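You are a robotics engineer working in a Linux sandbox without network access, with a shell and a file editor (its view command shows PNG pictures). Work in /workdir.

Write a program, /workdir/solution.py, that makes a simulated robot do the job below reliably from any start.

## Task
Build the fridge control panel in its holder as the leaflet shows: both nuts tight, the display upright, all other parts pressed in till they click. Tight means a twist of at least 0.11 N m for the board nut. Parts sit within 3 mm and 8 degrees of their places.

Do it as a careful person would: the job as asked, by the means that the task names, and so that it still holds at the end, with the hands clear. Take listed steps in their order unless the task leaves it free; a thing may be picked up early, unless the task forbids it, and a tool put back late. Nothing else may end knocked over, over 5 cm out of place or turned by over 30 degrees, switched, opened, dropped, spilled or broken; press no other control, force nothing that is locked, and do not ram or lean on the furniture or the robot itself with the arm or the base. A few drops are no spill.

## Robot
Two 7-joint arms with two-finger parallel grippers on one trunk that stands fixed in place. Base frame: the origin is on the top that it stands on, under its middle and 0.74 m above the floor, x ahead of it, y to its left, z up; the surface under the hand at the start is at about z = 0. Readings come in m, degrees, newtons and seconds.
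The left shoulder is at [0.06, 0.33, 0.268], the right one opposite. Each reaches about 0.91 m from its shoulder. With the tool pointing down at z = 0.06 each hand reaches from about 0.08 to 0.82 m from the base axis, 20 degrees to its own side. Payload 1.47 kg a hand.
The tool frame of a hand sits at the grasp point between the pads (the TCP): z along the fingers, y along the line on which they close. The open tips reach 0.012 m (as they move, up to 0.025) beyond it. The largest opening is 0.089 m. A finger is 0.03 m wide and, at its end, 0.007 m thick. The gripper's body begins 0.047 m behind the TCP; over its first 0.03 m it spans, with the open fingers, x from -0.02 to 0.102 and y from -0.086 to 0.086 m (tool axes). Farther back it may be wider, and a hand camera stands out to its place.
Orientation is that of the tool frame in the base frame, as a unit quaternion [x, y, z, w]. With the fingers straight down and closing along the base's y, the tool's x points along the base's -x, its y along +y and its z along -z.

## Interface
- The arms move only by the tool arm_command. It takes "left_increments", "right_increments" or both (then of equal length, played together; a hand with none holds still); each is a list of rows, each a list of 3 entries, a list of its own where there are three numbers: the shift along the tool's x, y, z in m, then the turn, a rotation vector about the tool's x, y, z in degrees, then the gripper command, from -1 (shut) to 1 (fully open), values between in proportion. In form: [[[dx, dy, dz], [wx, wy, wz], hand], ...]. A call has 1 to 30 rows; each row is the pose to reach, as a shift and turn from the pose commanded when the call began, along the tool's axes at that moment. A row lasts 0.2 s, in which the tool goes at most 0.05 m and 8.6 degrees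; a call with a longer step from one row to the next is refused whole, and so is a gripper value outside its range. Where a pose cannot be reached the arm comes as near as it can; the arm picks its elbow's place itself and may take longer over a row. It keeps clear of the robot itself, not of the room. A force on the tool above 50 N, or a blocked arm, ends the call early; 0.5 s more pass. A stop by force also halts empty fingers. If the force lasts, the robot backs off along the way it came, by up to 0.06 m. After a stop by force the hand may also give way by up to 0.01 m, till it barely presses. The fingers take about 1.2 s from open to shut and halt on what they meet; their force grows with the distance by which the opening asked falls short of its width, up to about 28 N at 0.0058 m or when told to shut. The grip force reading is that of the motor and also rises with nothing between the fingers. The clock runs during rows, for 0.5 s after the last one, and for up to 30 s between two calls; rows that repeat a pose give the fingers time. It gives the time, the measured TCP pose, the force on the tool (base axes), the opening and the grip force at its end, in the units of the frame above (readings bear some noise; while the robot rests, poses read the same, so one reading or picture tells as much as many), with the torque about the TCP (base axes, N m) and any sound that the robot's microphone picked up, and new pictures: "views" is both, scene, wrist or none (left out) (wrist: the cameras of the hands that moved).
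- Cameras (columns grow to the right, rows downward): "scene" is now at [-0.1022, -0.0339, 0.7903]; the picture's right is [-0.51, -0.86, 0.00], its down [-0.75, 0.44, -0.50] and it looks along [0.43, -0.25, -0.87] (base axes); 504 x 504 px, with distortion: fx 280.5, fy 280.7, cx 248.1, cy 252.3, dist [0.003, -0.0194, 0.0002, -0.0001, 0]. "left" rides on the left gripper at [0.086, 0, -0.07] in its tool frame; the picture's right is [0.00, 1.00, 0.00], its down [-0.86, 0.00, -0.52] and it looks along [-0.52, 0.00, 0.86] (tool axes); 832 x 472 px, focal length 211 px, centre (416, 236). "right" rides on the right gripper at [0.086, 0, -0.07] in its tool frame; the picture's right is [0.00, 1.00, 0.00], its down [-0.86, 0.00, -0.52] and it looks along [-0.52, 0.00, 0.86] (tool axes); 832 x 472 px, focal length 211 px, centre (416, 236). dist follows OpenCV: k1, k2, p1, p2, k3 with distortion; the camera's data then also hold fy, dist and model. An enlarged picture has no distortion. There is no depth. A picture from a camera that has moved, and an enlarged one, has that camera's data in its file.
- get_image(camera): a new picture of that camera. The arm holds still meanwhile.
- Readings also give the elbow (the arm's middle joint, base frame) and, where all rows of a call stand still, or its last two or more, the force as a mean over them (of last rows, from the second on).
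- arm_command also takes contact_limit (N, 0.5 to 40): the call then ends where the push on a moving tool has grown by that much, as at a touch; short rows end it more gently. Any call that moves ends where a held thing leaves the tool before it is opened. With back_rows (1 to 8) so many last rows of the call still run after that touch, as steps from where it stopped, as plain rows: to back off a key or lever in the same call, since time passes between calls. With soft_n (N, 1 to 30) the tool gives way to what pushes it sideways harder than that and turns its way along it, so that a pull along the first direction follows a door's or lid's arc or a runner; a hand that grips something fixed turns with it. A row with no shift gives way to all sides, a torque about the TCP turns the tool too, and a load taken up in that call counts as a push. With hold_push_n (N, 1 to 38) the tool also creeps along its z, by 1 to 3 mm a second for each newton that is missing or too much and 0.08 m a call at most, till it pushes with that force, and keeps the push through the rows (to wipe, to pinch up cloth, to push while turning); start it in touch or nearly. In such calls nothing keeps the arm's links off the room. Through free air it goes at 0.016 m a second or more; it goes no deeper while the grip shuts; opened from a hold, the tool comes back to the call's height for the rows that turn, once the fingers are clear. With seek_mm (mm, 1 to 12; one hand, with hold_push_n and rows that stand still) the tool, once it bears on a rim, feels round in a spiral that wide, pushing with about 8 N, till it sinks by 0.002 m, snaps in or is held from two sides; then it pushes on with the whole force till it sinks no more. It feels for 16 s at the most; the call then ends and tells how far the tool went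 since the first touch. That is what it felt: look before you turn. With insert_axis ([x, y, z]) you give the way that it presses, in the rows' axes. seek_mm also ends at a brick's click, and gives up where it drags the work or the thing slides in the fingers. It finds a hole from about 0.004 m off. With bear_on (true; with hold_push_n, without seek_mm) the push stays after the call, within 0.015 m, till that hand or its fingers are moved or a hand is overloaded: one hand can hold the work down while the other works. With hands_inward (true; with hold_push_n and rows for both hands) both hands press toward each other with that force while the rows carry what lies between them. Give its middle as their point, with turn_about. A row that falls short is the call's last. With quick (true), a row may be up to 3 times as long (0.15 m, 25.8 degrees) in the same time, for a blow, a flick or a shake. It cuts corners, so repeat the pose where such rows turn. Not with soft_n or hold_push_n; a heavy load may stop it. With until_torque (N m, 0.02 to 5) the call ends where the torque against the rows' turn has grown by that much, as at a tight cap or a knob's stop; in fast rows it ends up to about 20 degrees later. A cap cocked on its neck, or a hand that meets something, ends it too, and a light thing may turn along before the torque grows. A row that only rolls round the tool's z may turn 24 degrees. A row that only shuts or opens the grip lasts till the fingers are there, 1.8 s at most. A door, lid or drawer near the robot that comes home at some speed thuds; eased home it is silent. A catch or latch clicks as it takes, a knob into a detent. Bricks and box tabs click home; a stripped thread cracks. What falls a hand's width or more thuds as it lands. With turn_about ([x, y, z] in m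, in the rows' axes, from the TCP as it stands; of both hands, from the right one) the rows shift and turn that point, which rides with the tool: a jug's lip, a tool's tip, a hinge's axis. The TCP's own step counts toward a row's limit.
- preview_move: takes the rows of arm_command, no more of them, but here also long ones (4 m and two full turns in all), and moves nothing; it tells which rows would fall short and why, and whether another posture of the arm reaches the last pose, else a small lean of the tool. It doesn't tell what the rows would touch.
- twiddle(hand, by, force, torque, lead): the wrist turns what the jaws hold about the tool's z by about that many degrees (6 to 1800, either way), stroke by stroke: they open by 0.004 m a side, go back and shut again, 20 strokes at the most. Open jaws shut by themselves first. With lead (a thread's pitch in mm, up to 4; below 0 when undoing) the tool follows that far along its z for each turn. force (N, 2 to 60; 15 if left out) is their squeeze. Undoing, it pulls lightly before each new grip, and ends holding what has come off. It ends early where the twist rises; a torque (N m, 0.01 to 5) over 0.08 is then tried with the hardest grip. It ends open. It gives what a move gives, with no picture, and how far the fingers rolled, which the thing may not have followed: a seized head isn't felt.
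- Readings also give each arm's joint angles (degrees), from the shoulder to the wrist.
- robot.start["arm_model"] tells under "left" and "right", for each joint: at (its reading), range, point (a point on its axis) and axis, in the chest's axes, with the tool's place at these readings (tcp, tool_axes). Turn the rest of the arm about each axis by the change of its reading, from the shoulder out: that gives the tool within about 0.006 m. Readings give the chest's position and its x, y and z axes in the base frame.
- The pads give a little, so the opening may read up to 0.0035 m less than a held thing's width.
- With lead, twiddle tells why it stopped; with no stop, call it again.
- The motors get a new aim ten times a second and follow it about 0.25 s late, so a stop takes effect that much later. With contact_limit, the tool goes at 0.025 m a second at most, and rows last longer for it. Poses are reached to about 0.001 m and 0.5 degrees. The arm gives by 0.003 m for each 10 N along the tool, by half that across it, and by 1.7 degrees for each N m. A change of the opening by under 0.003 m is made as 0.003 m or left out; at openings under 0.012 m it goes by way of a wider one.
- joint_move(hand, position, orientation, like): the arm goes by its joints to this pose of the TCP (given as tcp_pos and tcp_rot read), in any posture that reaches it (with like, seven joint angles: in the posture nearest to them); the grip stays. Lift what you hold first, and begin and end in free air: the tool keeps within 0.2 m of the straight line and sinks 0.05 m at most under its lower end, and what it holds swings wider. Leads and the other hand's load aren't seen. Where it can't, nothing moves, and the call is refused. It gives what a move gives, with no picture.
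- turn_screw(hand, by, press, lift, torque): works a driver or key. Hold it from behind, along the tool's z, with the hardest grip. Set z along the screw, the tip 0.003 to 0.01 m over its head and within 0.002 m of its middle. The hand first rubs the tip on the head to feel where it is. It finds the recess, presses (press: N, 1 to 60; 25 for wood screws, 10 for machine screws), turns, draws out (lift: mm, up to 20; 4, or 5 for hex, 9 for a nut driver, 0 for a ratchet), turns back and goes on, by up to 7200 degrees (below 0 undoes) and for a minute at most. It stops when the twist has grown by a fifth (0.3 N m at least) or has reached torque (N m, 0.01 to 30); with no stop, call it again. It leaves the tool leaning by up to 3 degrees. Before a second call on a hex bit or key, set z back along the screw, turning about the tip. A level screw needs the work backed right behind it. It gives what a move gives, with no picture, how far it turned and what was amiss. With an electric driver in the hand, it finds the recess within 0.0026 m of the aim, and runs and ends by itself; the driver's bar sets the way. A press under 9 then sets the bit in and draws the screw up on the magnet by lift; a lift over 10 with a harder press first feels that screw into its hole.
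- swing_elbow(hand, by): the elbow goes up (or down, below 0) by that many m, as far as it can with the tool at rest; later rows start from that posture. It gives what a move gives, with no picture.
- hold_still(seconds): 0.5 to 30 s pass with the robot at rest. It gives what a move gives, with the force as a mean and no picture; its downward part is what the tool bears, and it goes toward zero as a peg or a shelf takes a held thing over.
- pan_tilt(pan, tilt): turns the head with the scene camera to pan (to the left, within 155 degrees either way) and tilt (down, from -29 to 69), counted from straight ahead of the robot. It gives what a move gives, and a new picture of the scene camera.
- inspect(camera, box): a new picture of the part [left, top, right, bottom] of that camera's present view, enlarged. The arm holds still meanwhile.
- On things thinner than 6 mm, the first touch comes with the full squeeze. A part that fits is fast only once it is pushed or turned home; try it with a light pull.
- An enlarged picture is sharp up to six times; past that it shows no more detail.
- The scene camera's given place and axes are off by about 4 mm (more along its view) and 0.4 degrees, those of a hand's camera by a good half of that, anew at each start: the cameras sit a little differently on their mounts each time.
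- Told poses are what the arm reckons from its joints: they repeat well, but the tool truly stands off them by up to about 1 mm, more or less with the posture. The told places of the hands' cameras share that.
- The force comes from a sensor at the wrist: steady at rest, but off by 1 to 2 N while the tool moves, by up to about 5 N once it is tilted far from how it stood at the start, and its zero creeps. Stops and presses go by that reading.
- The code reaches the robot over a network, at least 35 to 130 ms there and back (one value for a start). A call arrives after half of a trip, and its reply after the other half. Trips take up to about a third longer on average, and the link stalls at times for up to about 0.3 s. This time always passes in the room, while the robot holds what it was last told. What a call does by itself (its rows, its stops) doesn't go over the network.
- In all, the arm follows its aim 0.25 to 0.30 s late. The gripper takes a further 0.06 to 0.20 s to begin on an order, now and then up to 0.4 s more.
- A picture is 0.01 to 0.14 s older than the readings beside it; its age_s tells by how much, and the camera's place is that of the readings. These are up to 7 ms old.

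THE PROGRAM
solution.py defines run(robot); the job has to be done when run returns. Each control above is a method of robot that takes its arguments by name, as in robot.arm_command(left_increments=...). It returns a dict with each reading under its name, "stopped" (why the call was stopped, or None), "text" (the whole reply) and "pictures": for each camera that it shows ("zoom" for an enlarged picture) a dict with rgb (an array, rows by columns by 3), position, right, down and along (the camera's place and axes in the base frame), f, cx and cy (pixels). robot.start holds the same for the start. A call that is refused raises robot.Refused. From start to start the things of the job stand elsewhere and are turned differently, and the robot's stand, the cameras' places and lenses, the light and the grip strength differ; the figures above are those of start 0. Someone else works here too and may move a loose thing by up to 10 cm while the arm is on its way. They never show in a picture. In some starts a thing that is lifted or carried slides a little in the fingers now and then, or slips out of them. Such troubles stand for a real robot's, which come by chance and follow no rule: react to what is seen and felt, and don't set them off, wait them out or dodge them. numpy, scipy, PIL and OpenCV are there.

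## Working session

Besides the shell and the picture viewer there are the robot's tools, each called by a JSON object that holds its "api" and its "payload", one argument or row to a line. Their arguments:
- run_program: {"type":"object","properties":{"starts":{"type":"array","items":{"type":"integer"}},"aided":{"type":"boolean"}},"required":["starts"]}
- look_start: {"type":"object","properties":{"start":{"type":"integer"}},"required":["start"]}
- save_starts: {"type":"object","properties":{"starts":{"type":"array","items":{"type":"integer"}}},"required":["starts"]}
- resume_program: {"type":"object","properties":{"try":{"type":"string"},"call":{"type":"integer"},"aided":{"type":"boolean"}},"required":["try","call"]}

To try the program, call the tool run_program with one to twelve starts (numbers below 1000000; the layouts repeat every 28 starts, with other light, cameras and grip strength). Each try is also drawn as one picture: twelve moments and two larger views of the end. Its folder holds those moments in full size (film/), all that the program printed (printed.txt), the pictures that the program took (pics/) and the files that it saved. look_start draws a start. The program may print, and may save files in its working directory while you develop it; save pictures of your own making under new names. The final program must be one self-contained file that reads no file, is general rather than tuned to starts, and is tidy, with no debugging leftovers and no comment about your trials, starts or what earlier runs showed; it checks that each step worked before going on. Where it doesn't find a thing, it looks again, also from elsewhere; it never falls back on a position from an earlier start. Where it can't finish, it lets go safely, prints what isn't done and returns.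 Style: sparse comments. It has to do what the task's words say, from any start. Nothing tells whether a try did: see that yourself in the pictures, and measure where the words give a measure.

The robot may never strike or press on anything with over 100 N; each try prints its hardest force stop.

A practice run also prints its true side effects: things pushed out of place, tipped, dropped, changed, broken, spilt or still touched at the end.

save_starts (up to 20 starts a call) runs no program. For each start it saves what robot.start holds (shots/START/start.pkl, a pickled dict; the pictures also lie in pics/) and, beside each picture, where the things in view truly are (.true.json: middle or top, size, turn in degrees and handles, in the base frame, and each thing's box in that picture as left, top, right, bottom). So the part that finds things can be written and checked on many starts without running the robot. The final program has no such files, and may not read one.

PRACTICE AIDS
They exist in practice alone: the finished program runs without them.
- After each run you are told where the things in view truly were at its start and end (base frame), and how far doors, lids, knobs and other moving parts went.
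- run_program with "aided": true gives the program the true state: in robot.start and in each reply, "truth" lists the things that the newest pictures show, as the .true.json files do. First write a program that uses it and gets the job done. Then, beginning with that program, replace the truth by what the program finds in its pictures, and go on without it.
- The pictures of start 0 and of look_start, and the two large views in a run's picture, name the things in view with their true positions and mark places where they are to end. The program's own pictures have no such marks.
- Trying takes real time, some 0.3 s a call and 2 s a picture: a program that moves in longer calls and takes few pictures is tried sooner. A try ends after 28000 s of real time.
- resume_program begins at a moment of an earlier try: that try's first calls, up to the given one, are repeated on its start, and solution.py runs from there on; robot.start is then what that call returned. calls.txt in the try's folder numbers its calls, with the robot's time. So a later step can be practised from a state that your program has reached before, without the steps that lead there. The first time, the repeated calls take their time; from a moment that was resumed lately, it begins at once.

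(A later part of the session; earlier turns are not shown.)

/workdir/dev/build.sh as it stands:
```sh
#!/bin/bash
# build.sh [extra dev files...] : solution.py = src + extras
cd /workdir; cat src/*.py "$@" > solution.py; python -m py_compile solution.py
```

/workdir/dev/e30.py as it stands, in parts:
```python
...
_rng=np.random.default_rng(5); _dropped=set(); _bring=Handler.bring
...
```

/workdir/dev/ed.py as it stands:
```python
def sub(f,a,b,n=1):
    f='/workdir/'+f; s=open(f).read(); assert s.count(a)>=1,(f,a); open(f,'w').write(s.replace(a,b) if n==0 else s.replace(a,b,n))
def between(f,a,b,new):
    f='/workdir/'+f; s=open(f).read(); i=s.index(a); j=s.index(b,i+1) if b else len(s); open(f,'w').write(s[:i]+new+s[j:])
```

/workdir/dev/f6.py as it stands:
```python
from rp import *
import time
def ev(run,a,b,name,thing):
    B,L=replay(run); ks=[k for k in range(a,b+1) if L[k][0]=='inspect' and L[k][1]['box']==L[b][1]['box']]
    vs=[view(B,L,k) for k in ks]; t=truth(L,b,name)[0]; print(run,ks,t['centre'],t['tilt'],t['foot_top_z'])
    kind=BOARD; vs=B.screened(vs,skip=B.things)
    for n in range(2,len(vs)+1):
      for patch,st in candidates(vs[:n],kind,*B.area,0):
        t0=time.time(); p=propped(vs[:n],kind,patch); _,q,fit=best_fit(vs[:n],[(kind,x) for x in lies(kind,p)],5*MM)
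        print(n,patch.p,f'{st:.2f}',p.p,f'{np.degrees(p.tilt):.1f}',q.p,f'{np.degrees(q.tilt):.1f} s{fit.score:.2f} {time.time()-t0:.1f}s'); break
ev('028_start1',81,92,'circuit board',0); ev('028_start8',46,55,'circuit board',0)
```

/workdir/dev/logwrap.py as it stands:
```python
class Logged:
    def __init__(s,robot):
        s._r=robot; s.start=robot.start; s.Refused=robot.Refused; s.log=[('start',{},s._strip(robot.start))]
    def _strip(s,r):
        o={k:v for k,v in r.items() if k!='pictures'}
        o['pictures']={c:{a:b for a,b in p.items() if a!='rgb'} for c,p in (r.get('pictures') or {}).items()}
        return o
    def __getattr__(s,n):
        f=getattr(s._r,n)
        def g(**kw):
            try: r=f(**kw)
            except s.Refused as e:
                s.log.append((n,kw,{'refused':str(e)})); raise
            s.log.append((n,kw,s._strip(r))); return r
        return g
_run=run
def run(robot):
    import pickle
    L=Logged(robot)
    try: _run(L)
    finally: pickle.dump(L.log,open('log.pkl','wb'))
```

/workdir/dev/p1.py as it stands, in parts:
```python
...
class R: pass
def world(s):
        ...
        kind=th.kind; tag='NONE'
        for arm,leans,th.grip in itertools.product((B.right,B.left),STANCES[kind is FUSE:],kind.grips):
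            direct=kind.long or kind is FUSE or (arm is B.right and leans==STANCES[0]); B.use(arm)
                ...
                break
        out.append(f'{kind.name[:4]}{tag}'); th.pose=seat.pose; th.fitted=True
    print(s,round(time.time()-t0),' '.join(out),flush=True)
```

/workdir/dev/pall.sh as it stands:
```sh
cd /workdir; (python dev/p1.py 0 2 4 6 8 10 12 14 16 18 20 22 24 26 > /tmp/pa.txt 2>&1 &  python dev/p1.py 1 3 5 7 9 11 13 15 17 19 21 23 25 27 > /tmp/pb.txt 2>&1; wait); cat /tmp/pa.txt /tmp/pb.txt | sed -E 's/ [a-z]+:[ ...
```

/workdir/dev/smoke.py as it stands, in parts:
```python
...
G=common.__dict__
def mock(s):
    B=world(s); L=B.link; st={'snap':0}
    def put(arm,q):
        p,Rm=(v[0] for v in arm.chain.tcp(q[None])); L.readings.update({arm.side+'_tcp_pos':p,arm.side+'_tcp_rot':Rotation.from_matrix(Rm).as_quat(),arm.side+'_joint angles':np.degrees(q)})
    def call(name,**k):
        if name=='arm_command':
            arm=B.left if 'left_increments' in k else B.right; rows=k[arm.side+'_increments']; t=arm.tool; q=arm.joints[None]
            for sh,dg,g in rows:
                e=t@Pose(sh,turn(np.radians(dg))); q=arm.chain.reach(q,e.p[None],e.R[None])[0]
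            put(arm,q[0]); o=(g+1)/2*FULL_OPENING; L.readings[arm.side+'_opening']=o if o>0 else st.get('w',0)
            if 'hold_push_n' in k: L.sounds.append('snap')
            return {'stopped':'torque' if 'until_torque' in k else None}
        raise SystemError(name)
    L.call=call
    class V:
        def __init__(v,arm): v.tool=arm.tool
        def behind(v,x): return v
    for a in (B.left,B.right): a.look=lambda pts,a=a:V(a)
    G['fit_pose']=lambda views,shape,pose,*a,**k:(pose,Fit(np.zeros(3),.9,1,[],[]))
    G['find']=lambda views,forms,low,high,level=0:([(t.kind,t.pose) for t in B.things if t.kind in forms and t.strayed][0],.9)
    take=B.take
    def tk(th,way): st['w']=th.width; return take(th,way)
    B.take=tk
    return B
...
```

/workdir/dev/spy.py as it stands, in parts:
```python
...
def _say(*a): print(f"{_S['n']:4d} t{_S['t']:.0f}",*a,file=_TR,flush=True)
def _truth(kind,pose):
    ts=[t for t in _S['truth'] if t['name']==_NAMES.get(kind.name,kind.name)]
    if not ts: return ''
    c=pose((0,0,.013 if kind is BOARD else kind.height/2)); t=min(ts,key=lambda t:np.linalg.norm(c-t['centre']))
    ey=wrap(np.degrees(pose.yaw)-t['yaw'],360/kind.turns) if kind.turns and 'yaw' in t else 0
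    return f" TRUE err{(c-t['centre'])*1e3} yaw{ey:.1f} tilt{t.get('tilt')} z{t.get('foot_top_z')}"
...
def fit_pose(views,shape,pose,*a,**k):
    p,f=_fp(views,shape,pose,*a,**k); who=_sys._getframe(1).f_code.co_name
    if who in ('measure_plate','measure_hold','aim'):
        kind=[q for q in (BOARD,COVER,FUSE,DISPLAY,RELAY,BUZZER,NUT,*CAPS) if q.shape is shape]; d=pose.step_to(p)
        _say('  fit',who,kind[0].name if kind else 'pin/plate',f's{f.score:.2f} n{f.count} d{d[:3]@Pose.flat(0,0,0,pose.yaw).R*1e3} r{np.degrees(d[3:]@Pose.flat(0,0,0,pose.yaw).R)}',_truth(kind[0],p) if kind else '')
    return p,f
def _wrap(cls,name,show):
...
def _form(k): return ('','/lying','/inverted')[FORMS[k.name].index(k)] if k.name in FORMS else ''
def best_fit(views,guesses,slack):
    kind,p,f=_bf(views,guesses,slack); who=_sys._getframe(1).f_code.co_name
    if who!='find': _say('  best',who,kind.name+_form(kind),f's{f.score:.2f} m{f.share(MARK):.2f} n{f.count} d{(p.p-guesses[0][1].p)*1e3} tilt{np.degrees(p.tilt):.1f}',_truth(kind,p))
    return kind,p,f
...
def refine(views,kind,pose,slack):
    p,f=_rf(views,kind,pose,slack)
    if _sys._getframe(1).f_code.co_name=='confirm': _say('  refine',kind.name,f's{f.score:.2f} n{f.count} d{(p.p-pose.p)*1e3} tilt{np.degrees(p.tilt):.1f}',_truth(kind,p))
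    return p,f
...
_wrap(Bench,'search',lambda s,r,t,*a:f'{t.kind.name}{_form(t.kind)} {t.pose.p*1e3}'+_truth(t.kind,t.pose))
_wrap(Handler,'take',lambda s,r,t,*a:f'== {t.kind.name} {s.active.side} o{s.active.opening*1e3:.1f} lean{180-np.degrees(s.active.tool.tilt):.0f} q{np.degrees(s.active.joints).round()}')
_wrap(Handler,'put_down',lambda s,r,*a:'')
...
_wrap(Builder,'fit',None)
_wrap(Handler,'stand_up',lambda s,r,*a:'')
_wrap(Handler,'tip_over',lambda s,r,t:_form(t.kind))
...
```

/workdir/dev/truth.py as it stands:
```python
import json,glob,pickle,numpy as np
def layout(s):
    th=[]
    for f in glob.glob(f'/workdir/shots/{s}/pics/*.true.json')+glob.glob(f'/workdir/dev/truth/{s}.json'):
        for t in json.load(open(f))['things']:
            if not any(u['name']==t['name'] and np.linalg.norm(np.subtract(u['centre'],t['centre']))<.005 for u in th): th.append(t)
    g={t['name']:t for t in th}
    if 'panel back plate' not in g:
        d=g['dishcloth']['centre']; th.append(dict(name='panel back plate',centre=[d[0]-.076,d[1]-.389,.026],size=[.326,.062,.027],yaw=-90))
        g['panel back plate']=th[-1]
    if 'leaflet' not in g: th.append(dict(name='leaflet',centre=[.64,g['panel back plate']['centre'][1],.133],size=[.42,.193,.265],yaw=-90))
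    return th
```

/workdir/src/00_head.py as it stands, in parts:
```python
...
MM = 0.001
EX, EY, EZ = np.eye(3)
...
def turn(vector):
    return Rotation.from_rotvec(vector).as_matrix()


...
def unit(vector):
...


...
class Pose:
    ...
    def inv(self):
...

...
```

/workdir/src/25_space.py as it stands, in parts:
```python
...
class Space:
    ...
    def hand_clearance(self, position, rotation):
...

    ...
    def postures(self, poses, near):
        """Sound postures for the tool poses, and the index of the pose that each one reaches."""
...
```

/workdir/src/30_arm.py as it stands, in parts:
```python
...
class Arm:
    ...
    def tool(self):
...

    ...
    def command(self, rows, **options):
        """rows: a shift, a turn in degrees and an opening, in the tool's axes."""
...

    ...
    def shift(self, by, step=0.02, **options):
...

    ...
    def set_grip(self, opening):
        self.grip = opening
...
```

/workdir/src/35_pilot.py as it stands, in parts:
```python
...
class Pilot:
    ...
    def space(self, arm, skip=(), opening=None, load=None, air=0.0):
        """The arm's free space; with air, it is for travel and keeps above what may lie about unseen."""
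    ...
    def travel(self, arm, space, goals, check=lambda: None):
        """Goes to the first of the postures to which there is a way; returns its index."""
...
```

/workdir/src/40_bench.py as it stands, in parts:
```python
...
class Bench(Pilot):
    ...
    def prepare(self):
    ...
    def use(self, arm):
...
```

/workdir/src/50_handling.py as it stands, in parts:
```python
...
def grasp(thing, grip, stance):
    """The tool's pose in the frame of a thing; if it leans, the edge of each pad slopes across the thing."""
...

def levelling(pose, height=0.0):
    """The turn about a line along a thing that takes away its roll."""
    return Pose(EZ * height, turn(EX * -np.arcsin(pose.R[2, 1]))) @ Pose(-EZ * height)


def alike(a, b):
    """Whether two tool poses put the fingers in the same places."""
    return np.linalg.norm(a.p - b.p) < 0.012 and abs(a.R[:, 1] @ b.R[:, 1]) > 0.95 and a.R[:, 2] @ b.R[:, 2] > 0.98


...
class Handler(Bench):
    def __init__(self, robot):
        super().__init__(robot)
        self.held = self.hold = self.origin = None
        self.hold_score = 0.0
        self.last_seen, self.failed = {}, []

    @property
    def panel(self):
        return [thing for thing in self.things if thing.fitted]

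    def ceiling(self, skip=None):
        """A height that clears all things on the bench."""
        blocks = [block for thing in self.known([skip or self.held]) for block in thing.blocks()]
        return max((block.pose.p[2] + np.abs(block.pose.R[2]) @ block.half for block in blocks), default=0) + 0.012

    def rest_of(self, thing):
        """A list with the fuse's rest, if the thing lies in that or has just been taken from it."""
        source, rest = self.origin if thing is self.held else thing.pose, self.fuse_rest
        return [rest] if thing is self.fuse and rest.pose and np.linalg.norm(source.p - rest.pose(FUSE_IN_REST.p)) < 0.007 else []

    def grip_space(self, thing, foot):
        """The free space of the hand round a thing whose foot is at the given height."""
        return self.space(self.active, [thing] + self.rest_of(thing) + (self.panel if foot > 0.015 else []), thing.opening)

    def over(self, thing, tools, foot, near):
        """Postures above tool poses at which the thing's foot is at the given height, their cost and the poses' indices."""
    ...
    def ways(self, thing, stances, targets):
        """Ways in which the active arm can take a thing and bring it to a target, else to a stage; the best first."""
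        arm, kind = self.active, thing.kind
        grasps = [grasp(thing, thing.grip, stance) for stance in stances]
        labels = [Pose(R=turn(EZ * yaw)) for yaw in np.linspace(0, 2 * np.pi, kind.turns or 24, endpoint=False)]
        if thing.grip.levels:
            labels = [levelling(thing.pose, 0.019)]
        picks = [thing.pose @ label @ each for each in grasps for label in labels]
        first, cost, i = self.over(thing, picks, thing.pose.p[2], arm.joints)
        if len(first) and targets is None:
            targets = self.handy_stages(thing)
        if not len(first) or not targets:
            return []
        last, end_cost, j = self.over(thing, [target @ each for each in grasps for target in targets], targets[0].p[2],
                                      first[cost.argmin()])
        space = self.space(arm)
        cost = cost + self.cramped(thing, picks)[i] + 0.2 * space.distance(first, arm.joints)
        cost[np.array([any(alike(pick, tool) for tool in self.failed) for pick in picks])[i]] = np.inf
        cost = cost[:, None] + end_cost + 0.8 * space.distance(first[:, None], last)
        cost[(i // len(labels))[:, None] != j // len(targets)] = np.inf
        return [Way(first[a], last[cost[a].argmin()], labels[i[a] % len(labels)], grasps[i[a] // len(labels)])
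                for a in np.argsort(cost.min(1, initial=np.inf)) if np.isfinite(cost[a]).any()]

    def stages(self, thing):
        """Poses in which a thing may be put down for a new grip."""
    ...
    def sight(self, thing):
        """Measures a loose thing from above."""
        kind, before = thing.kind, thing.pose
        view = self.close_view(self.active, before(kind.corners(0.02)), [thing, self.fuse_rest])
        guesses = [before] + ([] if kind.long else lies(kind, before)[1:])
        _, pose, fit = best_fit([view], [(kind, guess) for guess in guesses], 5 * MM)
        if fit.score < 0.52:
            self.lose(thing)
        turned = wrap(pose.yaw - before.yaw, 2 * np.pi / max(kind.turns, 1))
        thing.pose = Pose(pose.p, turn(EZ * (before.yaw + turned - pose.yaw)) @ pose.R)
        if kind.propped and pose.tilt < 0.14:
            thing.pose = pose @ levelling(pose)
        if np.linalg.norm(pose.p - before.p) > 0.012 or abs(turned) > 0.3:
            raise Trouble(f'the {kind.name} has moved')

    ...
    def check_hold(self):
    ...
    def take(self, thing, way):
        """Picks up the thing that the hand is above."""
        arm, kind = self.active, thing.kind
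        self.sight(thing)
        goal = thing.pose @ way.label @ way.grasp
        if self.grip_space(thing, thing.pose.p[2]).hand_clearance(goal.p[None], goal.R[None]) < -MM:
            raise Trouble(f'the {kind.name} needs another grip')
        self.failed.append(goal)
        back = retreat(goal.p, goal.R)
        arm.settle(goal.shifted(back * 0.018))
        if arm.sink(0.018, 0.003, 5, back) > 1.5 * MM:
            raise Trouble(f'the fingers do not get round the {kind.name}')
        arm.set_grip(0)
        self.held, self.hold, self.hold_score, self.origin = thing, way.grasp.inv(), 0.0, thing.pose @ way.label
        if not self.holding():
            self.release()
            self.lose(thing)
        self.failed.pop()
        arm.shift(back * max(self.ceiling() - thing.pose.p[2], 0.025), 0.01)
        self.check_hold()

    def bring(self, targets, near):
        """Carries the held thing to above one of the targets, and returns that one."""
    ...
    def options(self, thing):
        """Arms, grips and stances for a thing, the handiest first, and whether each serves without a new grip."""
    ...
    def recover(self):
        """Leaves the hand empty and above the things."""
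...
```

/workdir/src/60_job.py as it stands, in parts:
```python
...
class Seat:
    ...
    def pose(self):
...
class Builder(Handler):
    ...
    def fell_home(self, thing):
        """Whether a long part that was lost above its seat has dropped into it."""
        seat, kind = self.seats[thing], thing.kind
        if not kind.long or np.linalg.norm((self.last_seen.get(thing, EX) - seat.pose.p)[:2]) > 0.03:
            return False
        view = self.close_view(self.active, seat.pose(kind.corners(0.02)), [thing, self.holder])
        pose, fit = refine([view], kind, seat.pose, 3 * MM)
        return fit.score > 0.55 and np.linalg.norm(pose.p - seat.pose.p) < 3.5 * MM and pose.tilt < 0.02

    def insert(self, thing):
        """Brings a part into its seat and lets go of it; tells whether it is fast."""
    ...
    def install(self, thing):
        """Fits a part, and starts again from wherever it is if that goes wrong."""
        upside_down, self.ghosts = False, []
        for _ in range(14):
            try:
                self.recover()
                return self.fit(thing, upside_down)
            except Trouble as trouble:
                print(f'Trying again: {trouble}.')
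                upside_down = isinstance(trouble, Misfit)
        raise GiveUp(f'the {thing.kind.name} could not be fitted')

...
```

```bash
cd /workdir && cat > /tmp/e2.py <<'EOF'
import sys; sys.path.insert(0,'/workdir/dev')
from ed import *
H='src/50_handling.py'
between(H,'def levelling','def alike','')
sub(H,'''        if thing.grip.levels:
            labels = [levelling(thing.pose, 0.019)]
''','')
sub(H,'''        if kind.propped and pose.tilt < 0.14:
            thing.pose = pose @ levelling(pose)
''','')
sub(H,'picks = [thing.pose @ label @ each','picks = [thing.pinched @ label @ each')
sub(H,'goal = thing.pose @ way.label @ way.grasp','goal = thing.pinched @ way.label @ way.grasp')
sub(H,'0.0, thing.pose @ way.label','0.0, thing.pinched @ way.label')
sub('src/35_pilot.py','''    @property
    def forms(self):''','''    @property
    def pinched(self):
        """Its pose once the pads have shut on it: they take away a slight roll, and any in a grip that levels."""
        if not self.kind.propped or self.pose.tilt > 0.14 and not self.grip.levels:
            return self.pose
        pivot = EZ * (self.grip.tip + 7) * MM * self.grip.levels
        return self.pose @ Pose(pivot, turn(EX * -np.arcsin(self.pose.R[2, 1]))) @ Pose(-pivot)

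    @property
    def forms(self):''')
J='src/60_job.py'
sub(J,'''        seat, kind = self.seats[thing], thing.kind
        if not kind.long or np.linalg.norm((self.last_seen.get(thing, EX) - seat.pose.p)[:2]) > 0.03:
''','''        seat, kind, last = self.seats[thing], thing.kind, self.last_seen.get(thing)
        if not kind.long or last is None or np.linalg.norm((last - seat.pose.p)[:2]) > 0.03:
''')
between('dev/p1.py',"        for arm,leans,th.grip in itertools","        out.append",'''        for n,(arm,th.grip,stances,direct) in enumerate(B.options(th)):
            B.use(arm)
            ways=B.ways(th,stances,[seat.pose] if direct else None)
            if ways:
                w=ways[0]; B.link.readings[arm.side+'_opening']=th.opening; B.n=0
                try:
                    w=ways[B.travel(arm,B.space(arm,air=.005),[w.first for w in ways])]; n1=B.n; B.n=0
                    B.held,B.hold,B.origin=th,w.grasp.inv(),th.pose; B.link.readings[arm.side+'_opening']=th.width
                    B.bring([seat.pose] if direct else B.stages(th),w.last); B.held=None
                    tag=('' if arm is B.right else 'LEFT')+(f'S{stances[0][1:]}G{th.grip.along},{th.grip.heading},{th.grip.spare}'.replace(' ','') if n else '')+('' if direct else 'n')+('f' if abs(w.first[4])>1.6 else '')+('F' if abs(w.last[4])>1.6 else '')+f':{n1}+{B.n}'
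                except Trouble as e: tag='ERR '+str(e); B.held=None
                break
''')
sub('dev/smoke.py',"    take=B.take\n","    G['find_near']=lambda views,forms,near:([t.kind for t in B.things if t.pose is near][0],near)\n    take=B.take\n")
sub('dev/spy.py',"    if who!='find': _say(","    if who not in('find','find_near'): _say(")
sub('dev/spy.py',"if who in ('measure_plate','measure_hold','aim'):","if who=='find_near': _say('  near',f'z{pose.p[2]*1e3:.0f}>{p.p[2]*1e3:.1f} s{f.score:.2f} n{f.count}')\n    if who in ('measure_plate','measure_hold','aim'):")
sub('dev/spy.py',"_wrap(Handler,'stand_up',lambda s,r,*a:'')","_wrap(Handler,'examine',lambda s,r,t:f'{t.kind.name}{_form(t.kind)} {t.pose.p*1e3}'+_truth(t.kind,t.pose))\n_wrap(Builder,'fell_home',lambda s,r,t:r)")
sub('dev/spy.py',"f'== {t.kind.name} {s.active.side} o","f'== {t.kind.name} {s.active.side} g{t.grip.along},{t.grip.heading},{t.grip.spare} o")
sub('dev/spy.py',"=='confirm': _say","in('confirm','fell_home'): _say")
sub('dev/spy.py',"co_namein(","co_name in(")
EOF
python /tmp/e2.py && timeout 500 python dev/smoke.py 1 && timeout 200 python dev/f6.py
```

```text
1 done 34
028_start1 [88, 92] [0.314, -0.164, 0.039] 0 [0.026, 0.052]
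2 [ 0.318 -0.165  0.   ] 0.58 [ 0.3171 -0.1665  0.0163] 2.9 [ 0.3156 -0.1672  0.018 ] 3.3 s0.69 2.1s
028_start8 [51, 55] [0.26, -0.26, 0.02] 24 [0.0, 0.041]
2 [ 0.252 -0.261  0.   ] 0.53 [ 0.2533 -0.2593  0.0053] 0.9 [ 0.2539 -0.2602  0.0084] 23.9 s0.79 2.7s
```

```bash
cd /workdir && timeout 570 bash dev/pall.sh
```

```text
0 27 boarS(0,0)G-62,0,13:4+1 dispS(25,0)G0,0,13nfF:4+1 blueS(45,0)G0,0,13n:2+1
2 17 boarS(0,0)G-62,0,13f:6+5 blueS(25,0)G0,0,13n:2+1
4 25 buzzS(25,0)G0,0,13n:2+1 blueS(25,0)G0,0,13n:2+1
6 25 boarS(0,0)G-62,0,13:4+1 buzzS(25,0)G0,0,13n:2+1
8 18 oranS(25,0)G0,0,13n:2+2 blueS(0,11)G0,0,13n:1+1
10 28 relaS(25,0)G0,0,13n:2+1 dispS(25,0)G0,0,13nfF:4+1 blueS(25,0)G0,0,13n:2+1
12 29 boarS(0,0)G-62,0,13f:8+4 nutS(25,0)G0,0,13n:1+1 blueS(25,0)G0,0,13n:1+1
14 25 oranS(25,0)G0,0,13nfF:5+1 blueS(53,0)G0,0,13n:5+2
16 21 nutS(25,0)G0,0,13nfF:6+1
18 17 boarS(0,0)G-62,0,13:3+1 relaS(25,0)G0,0,13n:2+1
20 12
22 17 buzzS(25,0)G0,0,13n:1+1 dispS(0,0)G0,90,13nfF:4+3
24 42 boarS(0,0)G-62,0,13:3+2 relaS(25,0)G0,0,13n:2+1 oranS(25,0)G0,0,13n:2+1 greeS(25,0)G0,0,13n:1+1
26 20 boarS(0,0)G78,0,13f:6+6
1 26 buzzS(0,11)G0,0,13n:1+1 oranS(25,0)G0,0,13n:1+1
3 17 nutS(45,0)G0,0,13nfF:5+1 nutS(45,0)G0,0,13n:5+1 dispS(25,0)G0,0,13nfF:3+1
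5 27 dispS(0,0)G0,90,13n:2+1 oranS(25,0)G0,0,13n:2+1
7 15 boarS(0,0)G78,0,13f:6+5
9 17 dispS(25,0)G0,0,13nfF:4+1
11 32 nutS(25,0)G0,0,13n:1+1 relaS(25,0)G0,0,13nfF:4+1 blueS(25,0)G0,0,13n:1+2
13 32 nutS(25,0)G0,0,13n:2+1 greeS(25,0)G0,0,13nfF:5+1
15 18 nutfF:5+3 nutS(25,0)G0,0,13nfF:5+1 fusefF:3+1
17 40 relaS(0,11)G0,0,13n:1+1 dispS(45,0)G0,0,13n:2+1 oranS(25,0)G0,0,13nfF:5+1 greeS(25,0)G0,0,13nfF:4+1
19 16 boarS(0,0)G-62,0,13f:6+5 buzzS(25,0)G0,0,13n:2+1 relaS(25,0)G0,0,13nfF:3+1 blueNONE
21 13 boarS(0,0)G-62,0,13:4+1 dispfF:4+2
23 18 oranS(25,0)G0,0,13n:2+1 blueS(25,0)G0,0,13n:2+1 greeS(25,0)G0,0,13nfF:4+1
25 29 boarS(0,0)G-62,0,13f:6+7
27 27 oranS(25,0)G0,0,13nfF:4+1 blueS(25,0)G0,0,13nfF:1+1 greeS(25,0)G0,0,13nfF:1+1
```

```bash
cd /workdir && cat > dev/f7.py <<'EOF'
from p1 import *
B=world(19); B.use(B.right)
for t in B.things: print(t.kind.name, t.pose and t.pose.p, t.pose and round(np.degrees(t.pose.yaw)))
print(B.wall,B.leaflet.p)
for th,seat in B.seats.items():
    if th is B.caps[1]: break
    th.pose=seat.pose; th.fitted=True
for arm,th.grip,stances,direct in B.options(th):
    B.use(arm)
    picks=[th.pinched@Pose(R=turn(EZ*y))@grasp(th,th.grip,st) for st in stances for y in np.arange(24)*np.pi/12]
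    sp=B.grip_space(th,0); hc=sp.hand_clearance(np.array([p.p for p in picks]),np.array([p.R for p in picks]))
    print(arm.side,th.grip.spare,stances[0],(hc>0).sum(),hc.max().round(4),len(sp.postures(picks,arm.joints)[0]),len(B.over(th,picks,0,arm.joints)[0]),len(B.ways(th,stances,None)))
EOF
python dev/f7.py; sed -i 's/for patch,st in candidates(vs\[:n\],kind,\*B.area,0):/for patch,st in [next(candidates(vs[:n],kind,*B.area,z)) for z in (0,.02)]:/; s/; break$//' dev/f6.py; python dev/f6.py
```

```text
holder [ 0.315 -0.365  0.   ] -90
board [ 0.23  -0.393  0.012] -89
cover [ 0.484 -0.396  0.   ] -91
fuse rest [ 0.41  -0.208  0.   ] -105
fuse [ 0.41  -0.208  0.012] -105
display [ 0.37  -0.117  0.   ] -171
relay [ 0.193 -0.202  0.   ] -32
nut [ 0.218 -0.076  0.   ] -44
nut [ 0.391 -0.625  0.   ] -171
orange cap [ 0.407 -0.436  0.   ] -104
blue cap [ 0.577 -0.522  0.   ] 115
green cap [ 0.073 -0.578  0.   ] -98
buzzer [ 0.169 -0.385  0.   ] 136
-0.715 [ 0.545 -0.365  0.   ]
right 13 (0, 0, 0) 0 -0.0373 0 0 0
right 13 (0, 25, 0) 0 -0.0355 0 0 0
right 13 (0, 0, 11) 0 -0.0331 0 0 0
right 13 (0, 45, 0) 0 -0.0358 0 0 0
right 13 (0, 53, 0) 0 -0.03 0 0 0
right 6 (0, 0, 0) 0 -0.0375 0 0 0
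right 6 (0, 25, 0) 0 -0.0356 0 0 0
right 6 (0, 0, 11) 0 -0.0328 0 0 0
right 6 (0, 45, 0) 0 -0.0358 0 0 0
right 6 (0, 53, 0) 0 -0.03 0 0 0
left 13 (0, 0, 0) 0 -0.0373 0 0 0
left 13 (0, 25, 0) 0 -0.0355 0 0 0
left 13 (0, 0, 11) 0 -0.0331 0 0 0
left 13 (0, 45, 0) 0 -0.0358 0 0 0
left 13 (0, 53, 0) 0 -0.03 0 0 0
028_start1 [88, 92] [0.314, -0.164, 0.039] 0 [0.026, 0.052]
2 [ 0.318 -0.165  0.   ] 0.58 [ 0.3171 -0.1665  0.0163] 2.9 [ 0.3156 -0.1672  0.018 ] 3.3 s0.69 2.4s
2 [ 0.312 -0.165  0.02 ] 0.60 [ 0.3114 -0.1637  0.034 ] 0.9 [ 0.3134 -0.1638  0.0262] 1.1 s0.89 1.2s
028_start8 [51, 55] [0.26, -0.26, 0.02] 24 [0.0, 0.041]
2 [ 0.252 -0.261  0.   ] 0.53 [ 0.2533 -0.2593  0.0053] 0.9 [ 0.2539 -0.2602  0.0084] 23.9 s0.79 2.4s
2 [ 0.252 -0.261  0.02 ] 0.50 [ 0.2535 -0.2606  0.0036] 0.6 [ 0.2539 -0.2602  0.0083] 23.9 s0.79 1.4s
```

```bash
cd /workdir && cat dev/truth.py | head -30; python - <<'EOF'
import sys; sys.path.insert(0,'dev')
from truth import layout
for t in layout(19):
    if t['name'] in('leaflet','blue key cap','panel cover'): print(t)
EOF
ls shots/19/pics
```

```text
import json,glob,pickle,numpy as np
def layout(s):
    th=[]
    for f in glob.glob(f'/workdir/shots/{s}/pics/*.true.json')+glob.glob(f'/workdir/dev/truth/{s}.json'):
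        for t in json.load(open(f))['things']:
            if not any(u['name']==t['name'] and np.linalg.norm(np.subtract(u['centre'],t['centre']))<.005 for u in th): th.append(t)
    g={t['name']:t for t in th}
    if 'panel back plate' not in g:
        d=g['dishcloth']['centre']; th.append(dict(name='panel back plate',centre=[d[0]-.076,d[1]-.389,.026],size=[.326,.062,.027],yaw=-90))
        g['panel back plate']=th[-1]
    if 'leaflet' not in g: th.append(dict(name='leaflet',centre=[.64,g['panel back plate']['centre'][1],.133],size=[.42,.193,.265],yaw=-90))
    return th
{'name': 'panel cover', 'centre': [0.484, -0.396, 0.017], 'size': [0.32, 0.056, 0.034], 'yaw': -91.0, 'tilt': 0, 'foot_top_z': [0.0, 0.034], 'box': [154, 203, 177, 230]}
{'name': 'blue key cap', 'centre': [0.577, -0.522, 0.008], 'size': [0.015, 0.015, 0.016], 'yaw': 115.0, 'tilt': 0, 'foot_top_z': [0.0, 0.016]}
{'name': 'leaflet', 'centre': [0.64, -0.365, 0.133], 'size': [0.42, 0.193, 0.265], 'yaw': -90}
000_left.json
000_left.png
000_left.true.json
000_right.json
000_right.png
000_right.true.json
000_scene.json
000_scene.png
000_scene.true.json
```

View /workdir/shots/19/pics/000_right.png

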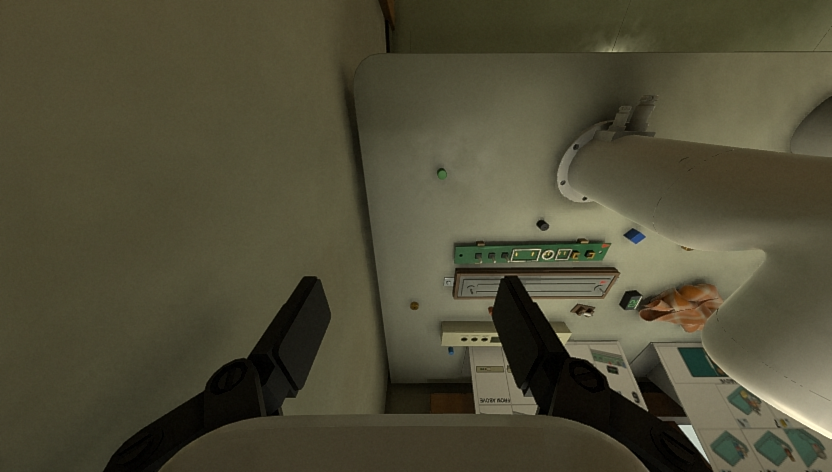

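```bash
cd /workdir
cat > dev/e31.py <<'EOF'


import os
_S['calls'],_S['secs']=3000,6000
_N=int(os.getcwd().split('start')[-1]); _rng=np.random.default_rng(_N+1000); _plan={}; _bring=Handler.bring
def _let(s,d):
    arm,th=s.active,s.held; del _plan[th]; d=arm.tool.R.T@d; o=th.width+.008
    arm.command([(d*k,0*EZ,0 if k<2 else o) for k in (1,2,3)]); arm.set_grip(0); _say('DROPPED',th.kind.name)
    s.check_hold()
def _drop(s,targets,near):
    th=s.held; mode=_plan.get(th); seat=s.seats[th].pose
    if mode==0: _let(s,unit((seat.p-th.pose.p)*[1,1,0])*.014+EZ*.004)
    r=_bring(s,targets,near)
    if mode==1 and np.allclose(r.p,seat.p):
        a=_rng.uniform(0,7); d=np.array([np.cos(a),np.sin(a),0]); s.active.shift(d*_rng.uniform(0,.035)); _let(s,-d*.008)
    return r
Handler.bring=_drop
_aim=Builder.aim
def _aim2(s,seat,pin):
    if pin is not None and _plan.get(s.held)==2: _let(s,-EZ*.0003)
    return _aim(s,seat,pin)
Builder.aim=_aim2
def _build(B):
    B.prepare()
    for th in B.seats:
        if th is not B.nuts[_N%2]: _plan[th]=_rng.choice([0,0,1,1,2])
        _say('PLAN',th.kind.name,_plan.get(th))
        try: B.install(th)
        except GiveUp as e:
            _say('GAVEUP',e); B.recover()
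            if th is B.board: raise
Builder.build=_build
EOF
sed -i 's/for _ in range(14):/for _ in range(14):/' src/60_job.py; dev/build.sh dev/spy.py dev/e31.py dev/logwrap.py && echo ok
```

```text
ok
```

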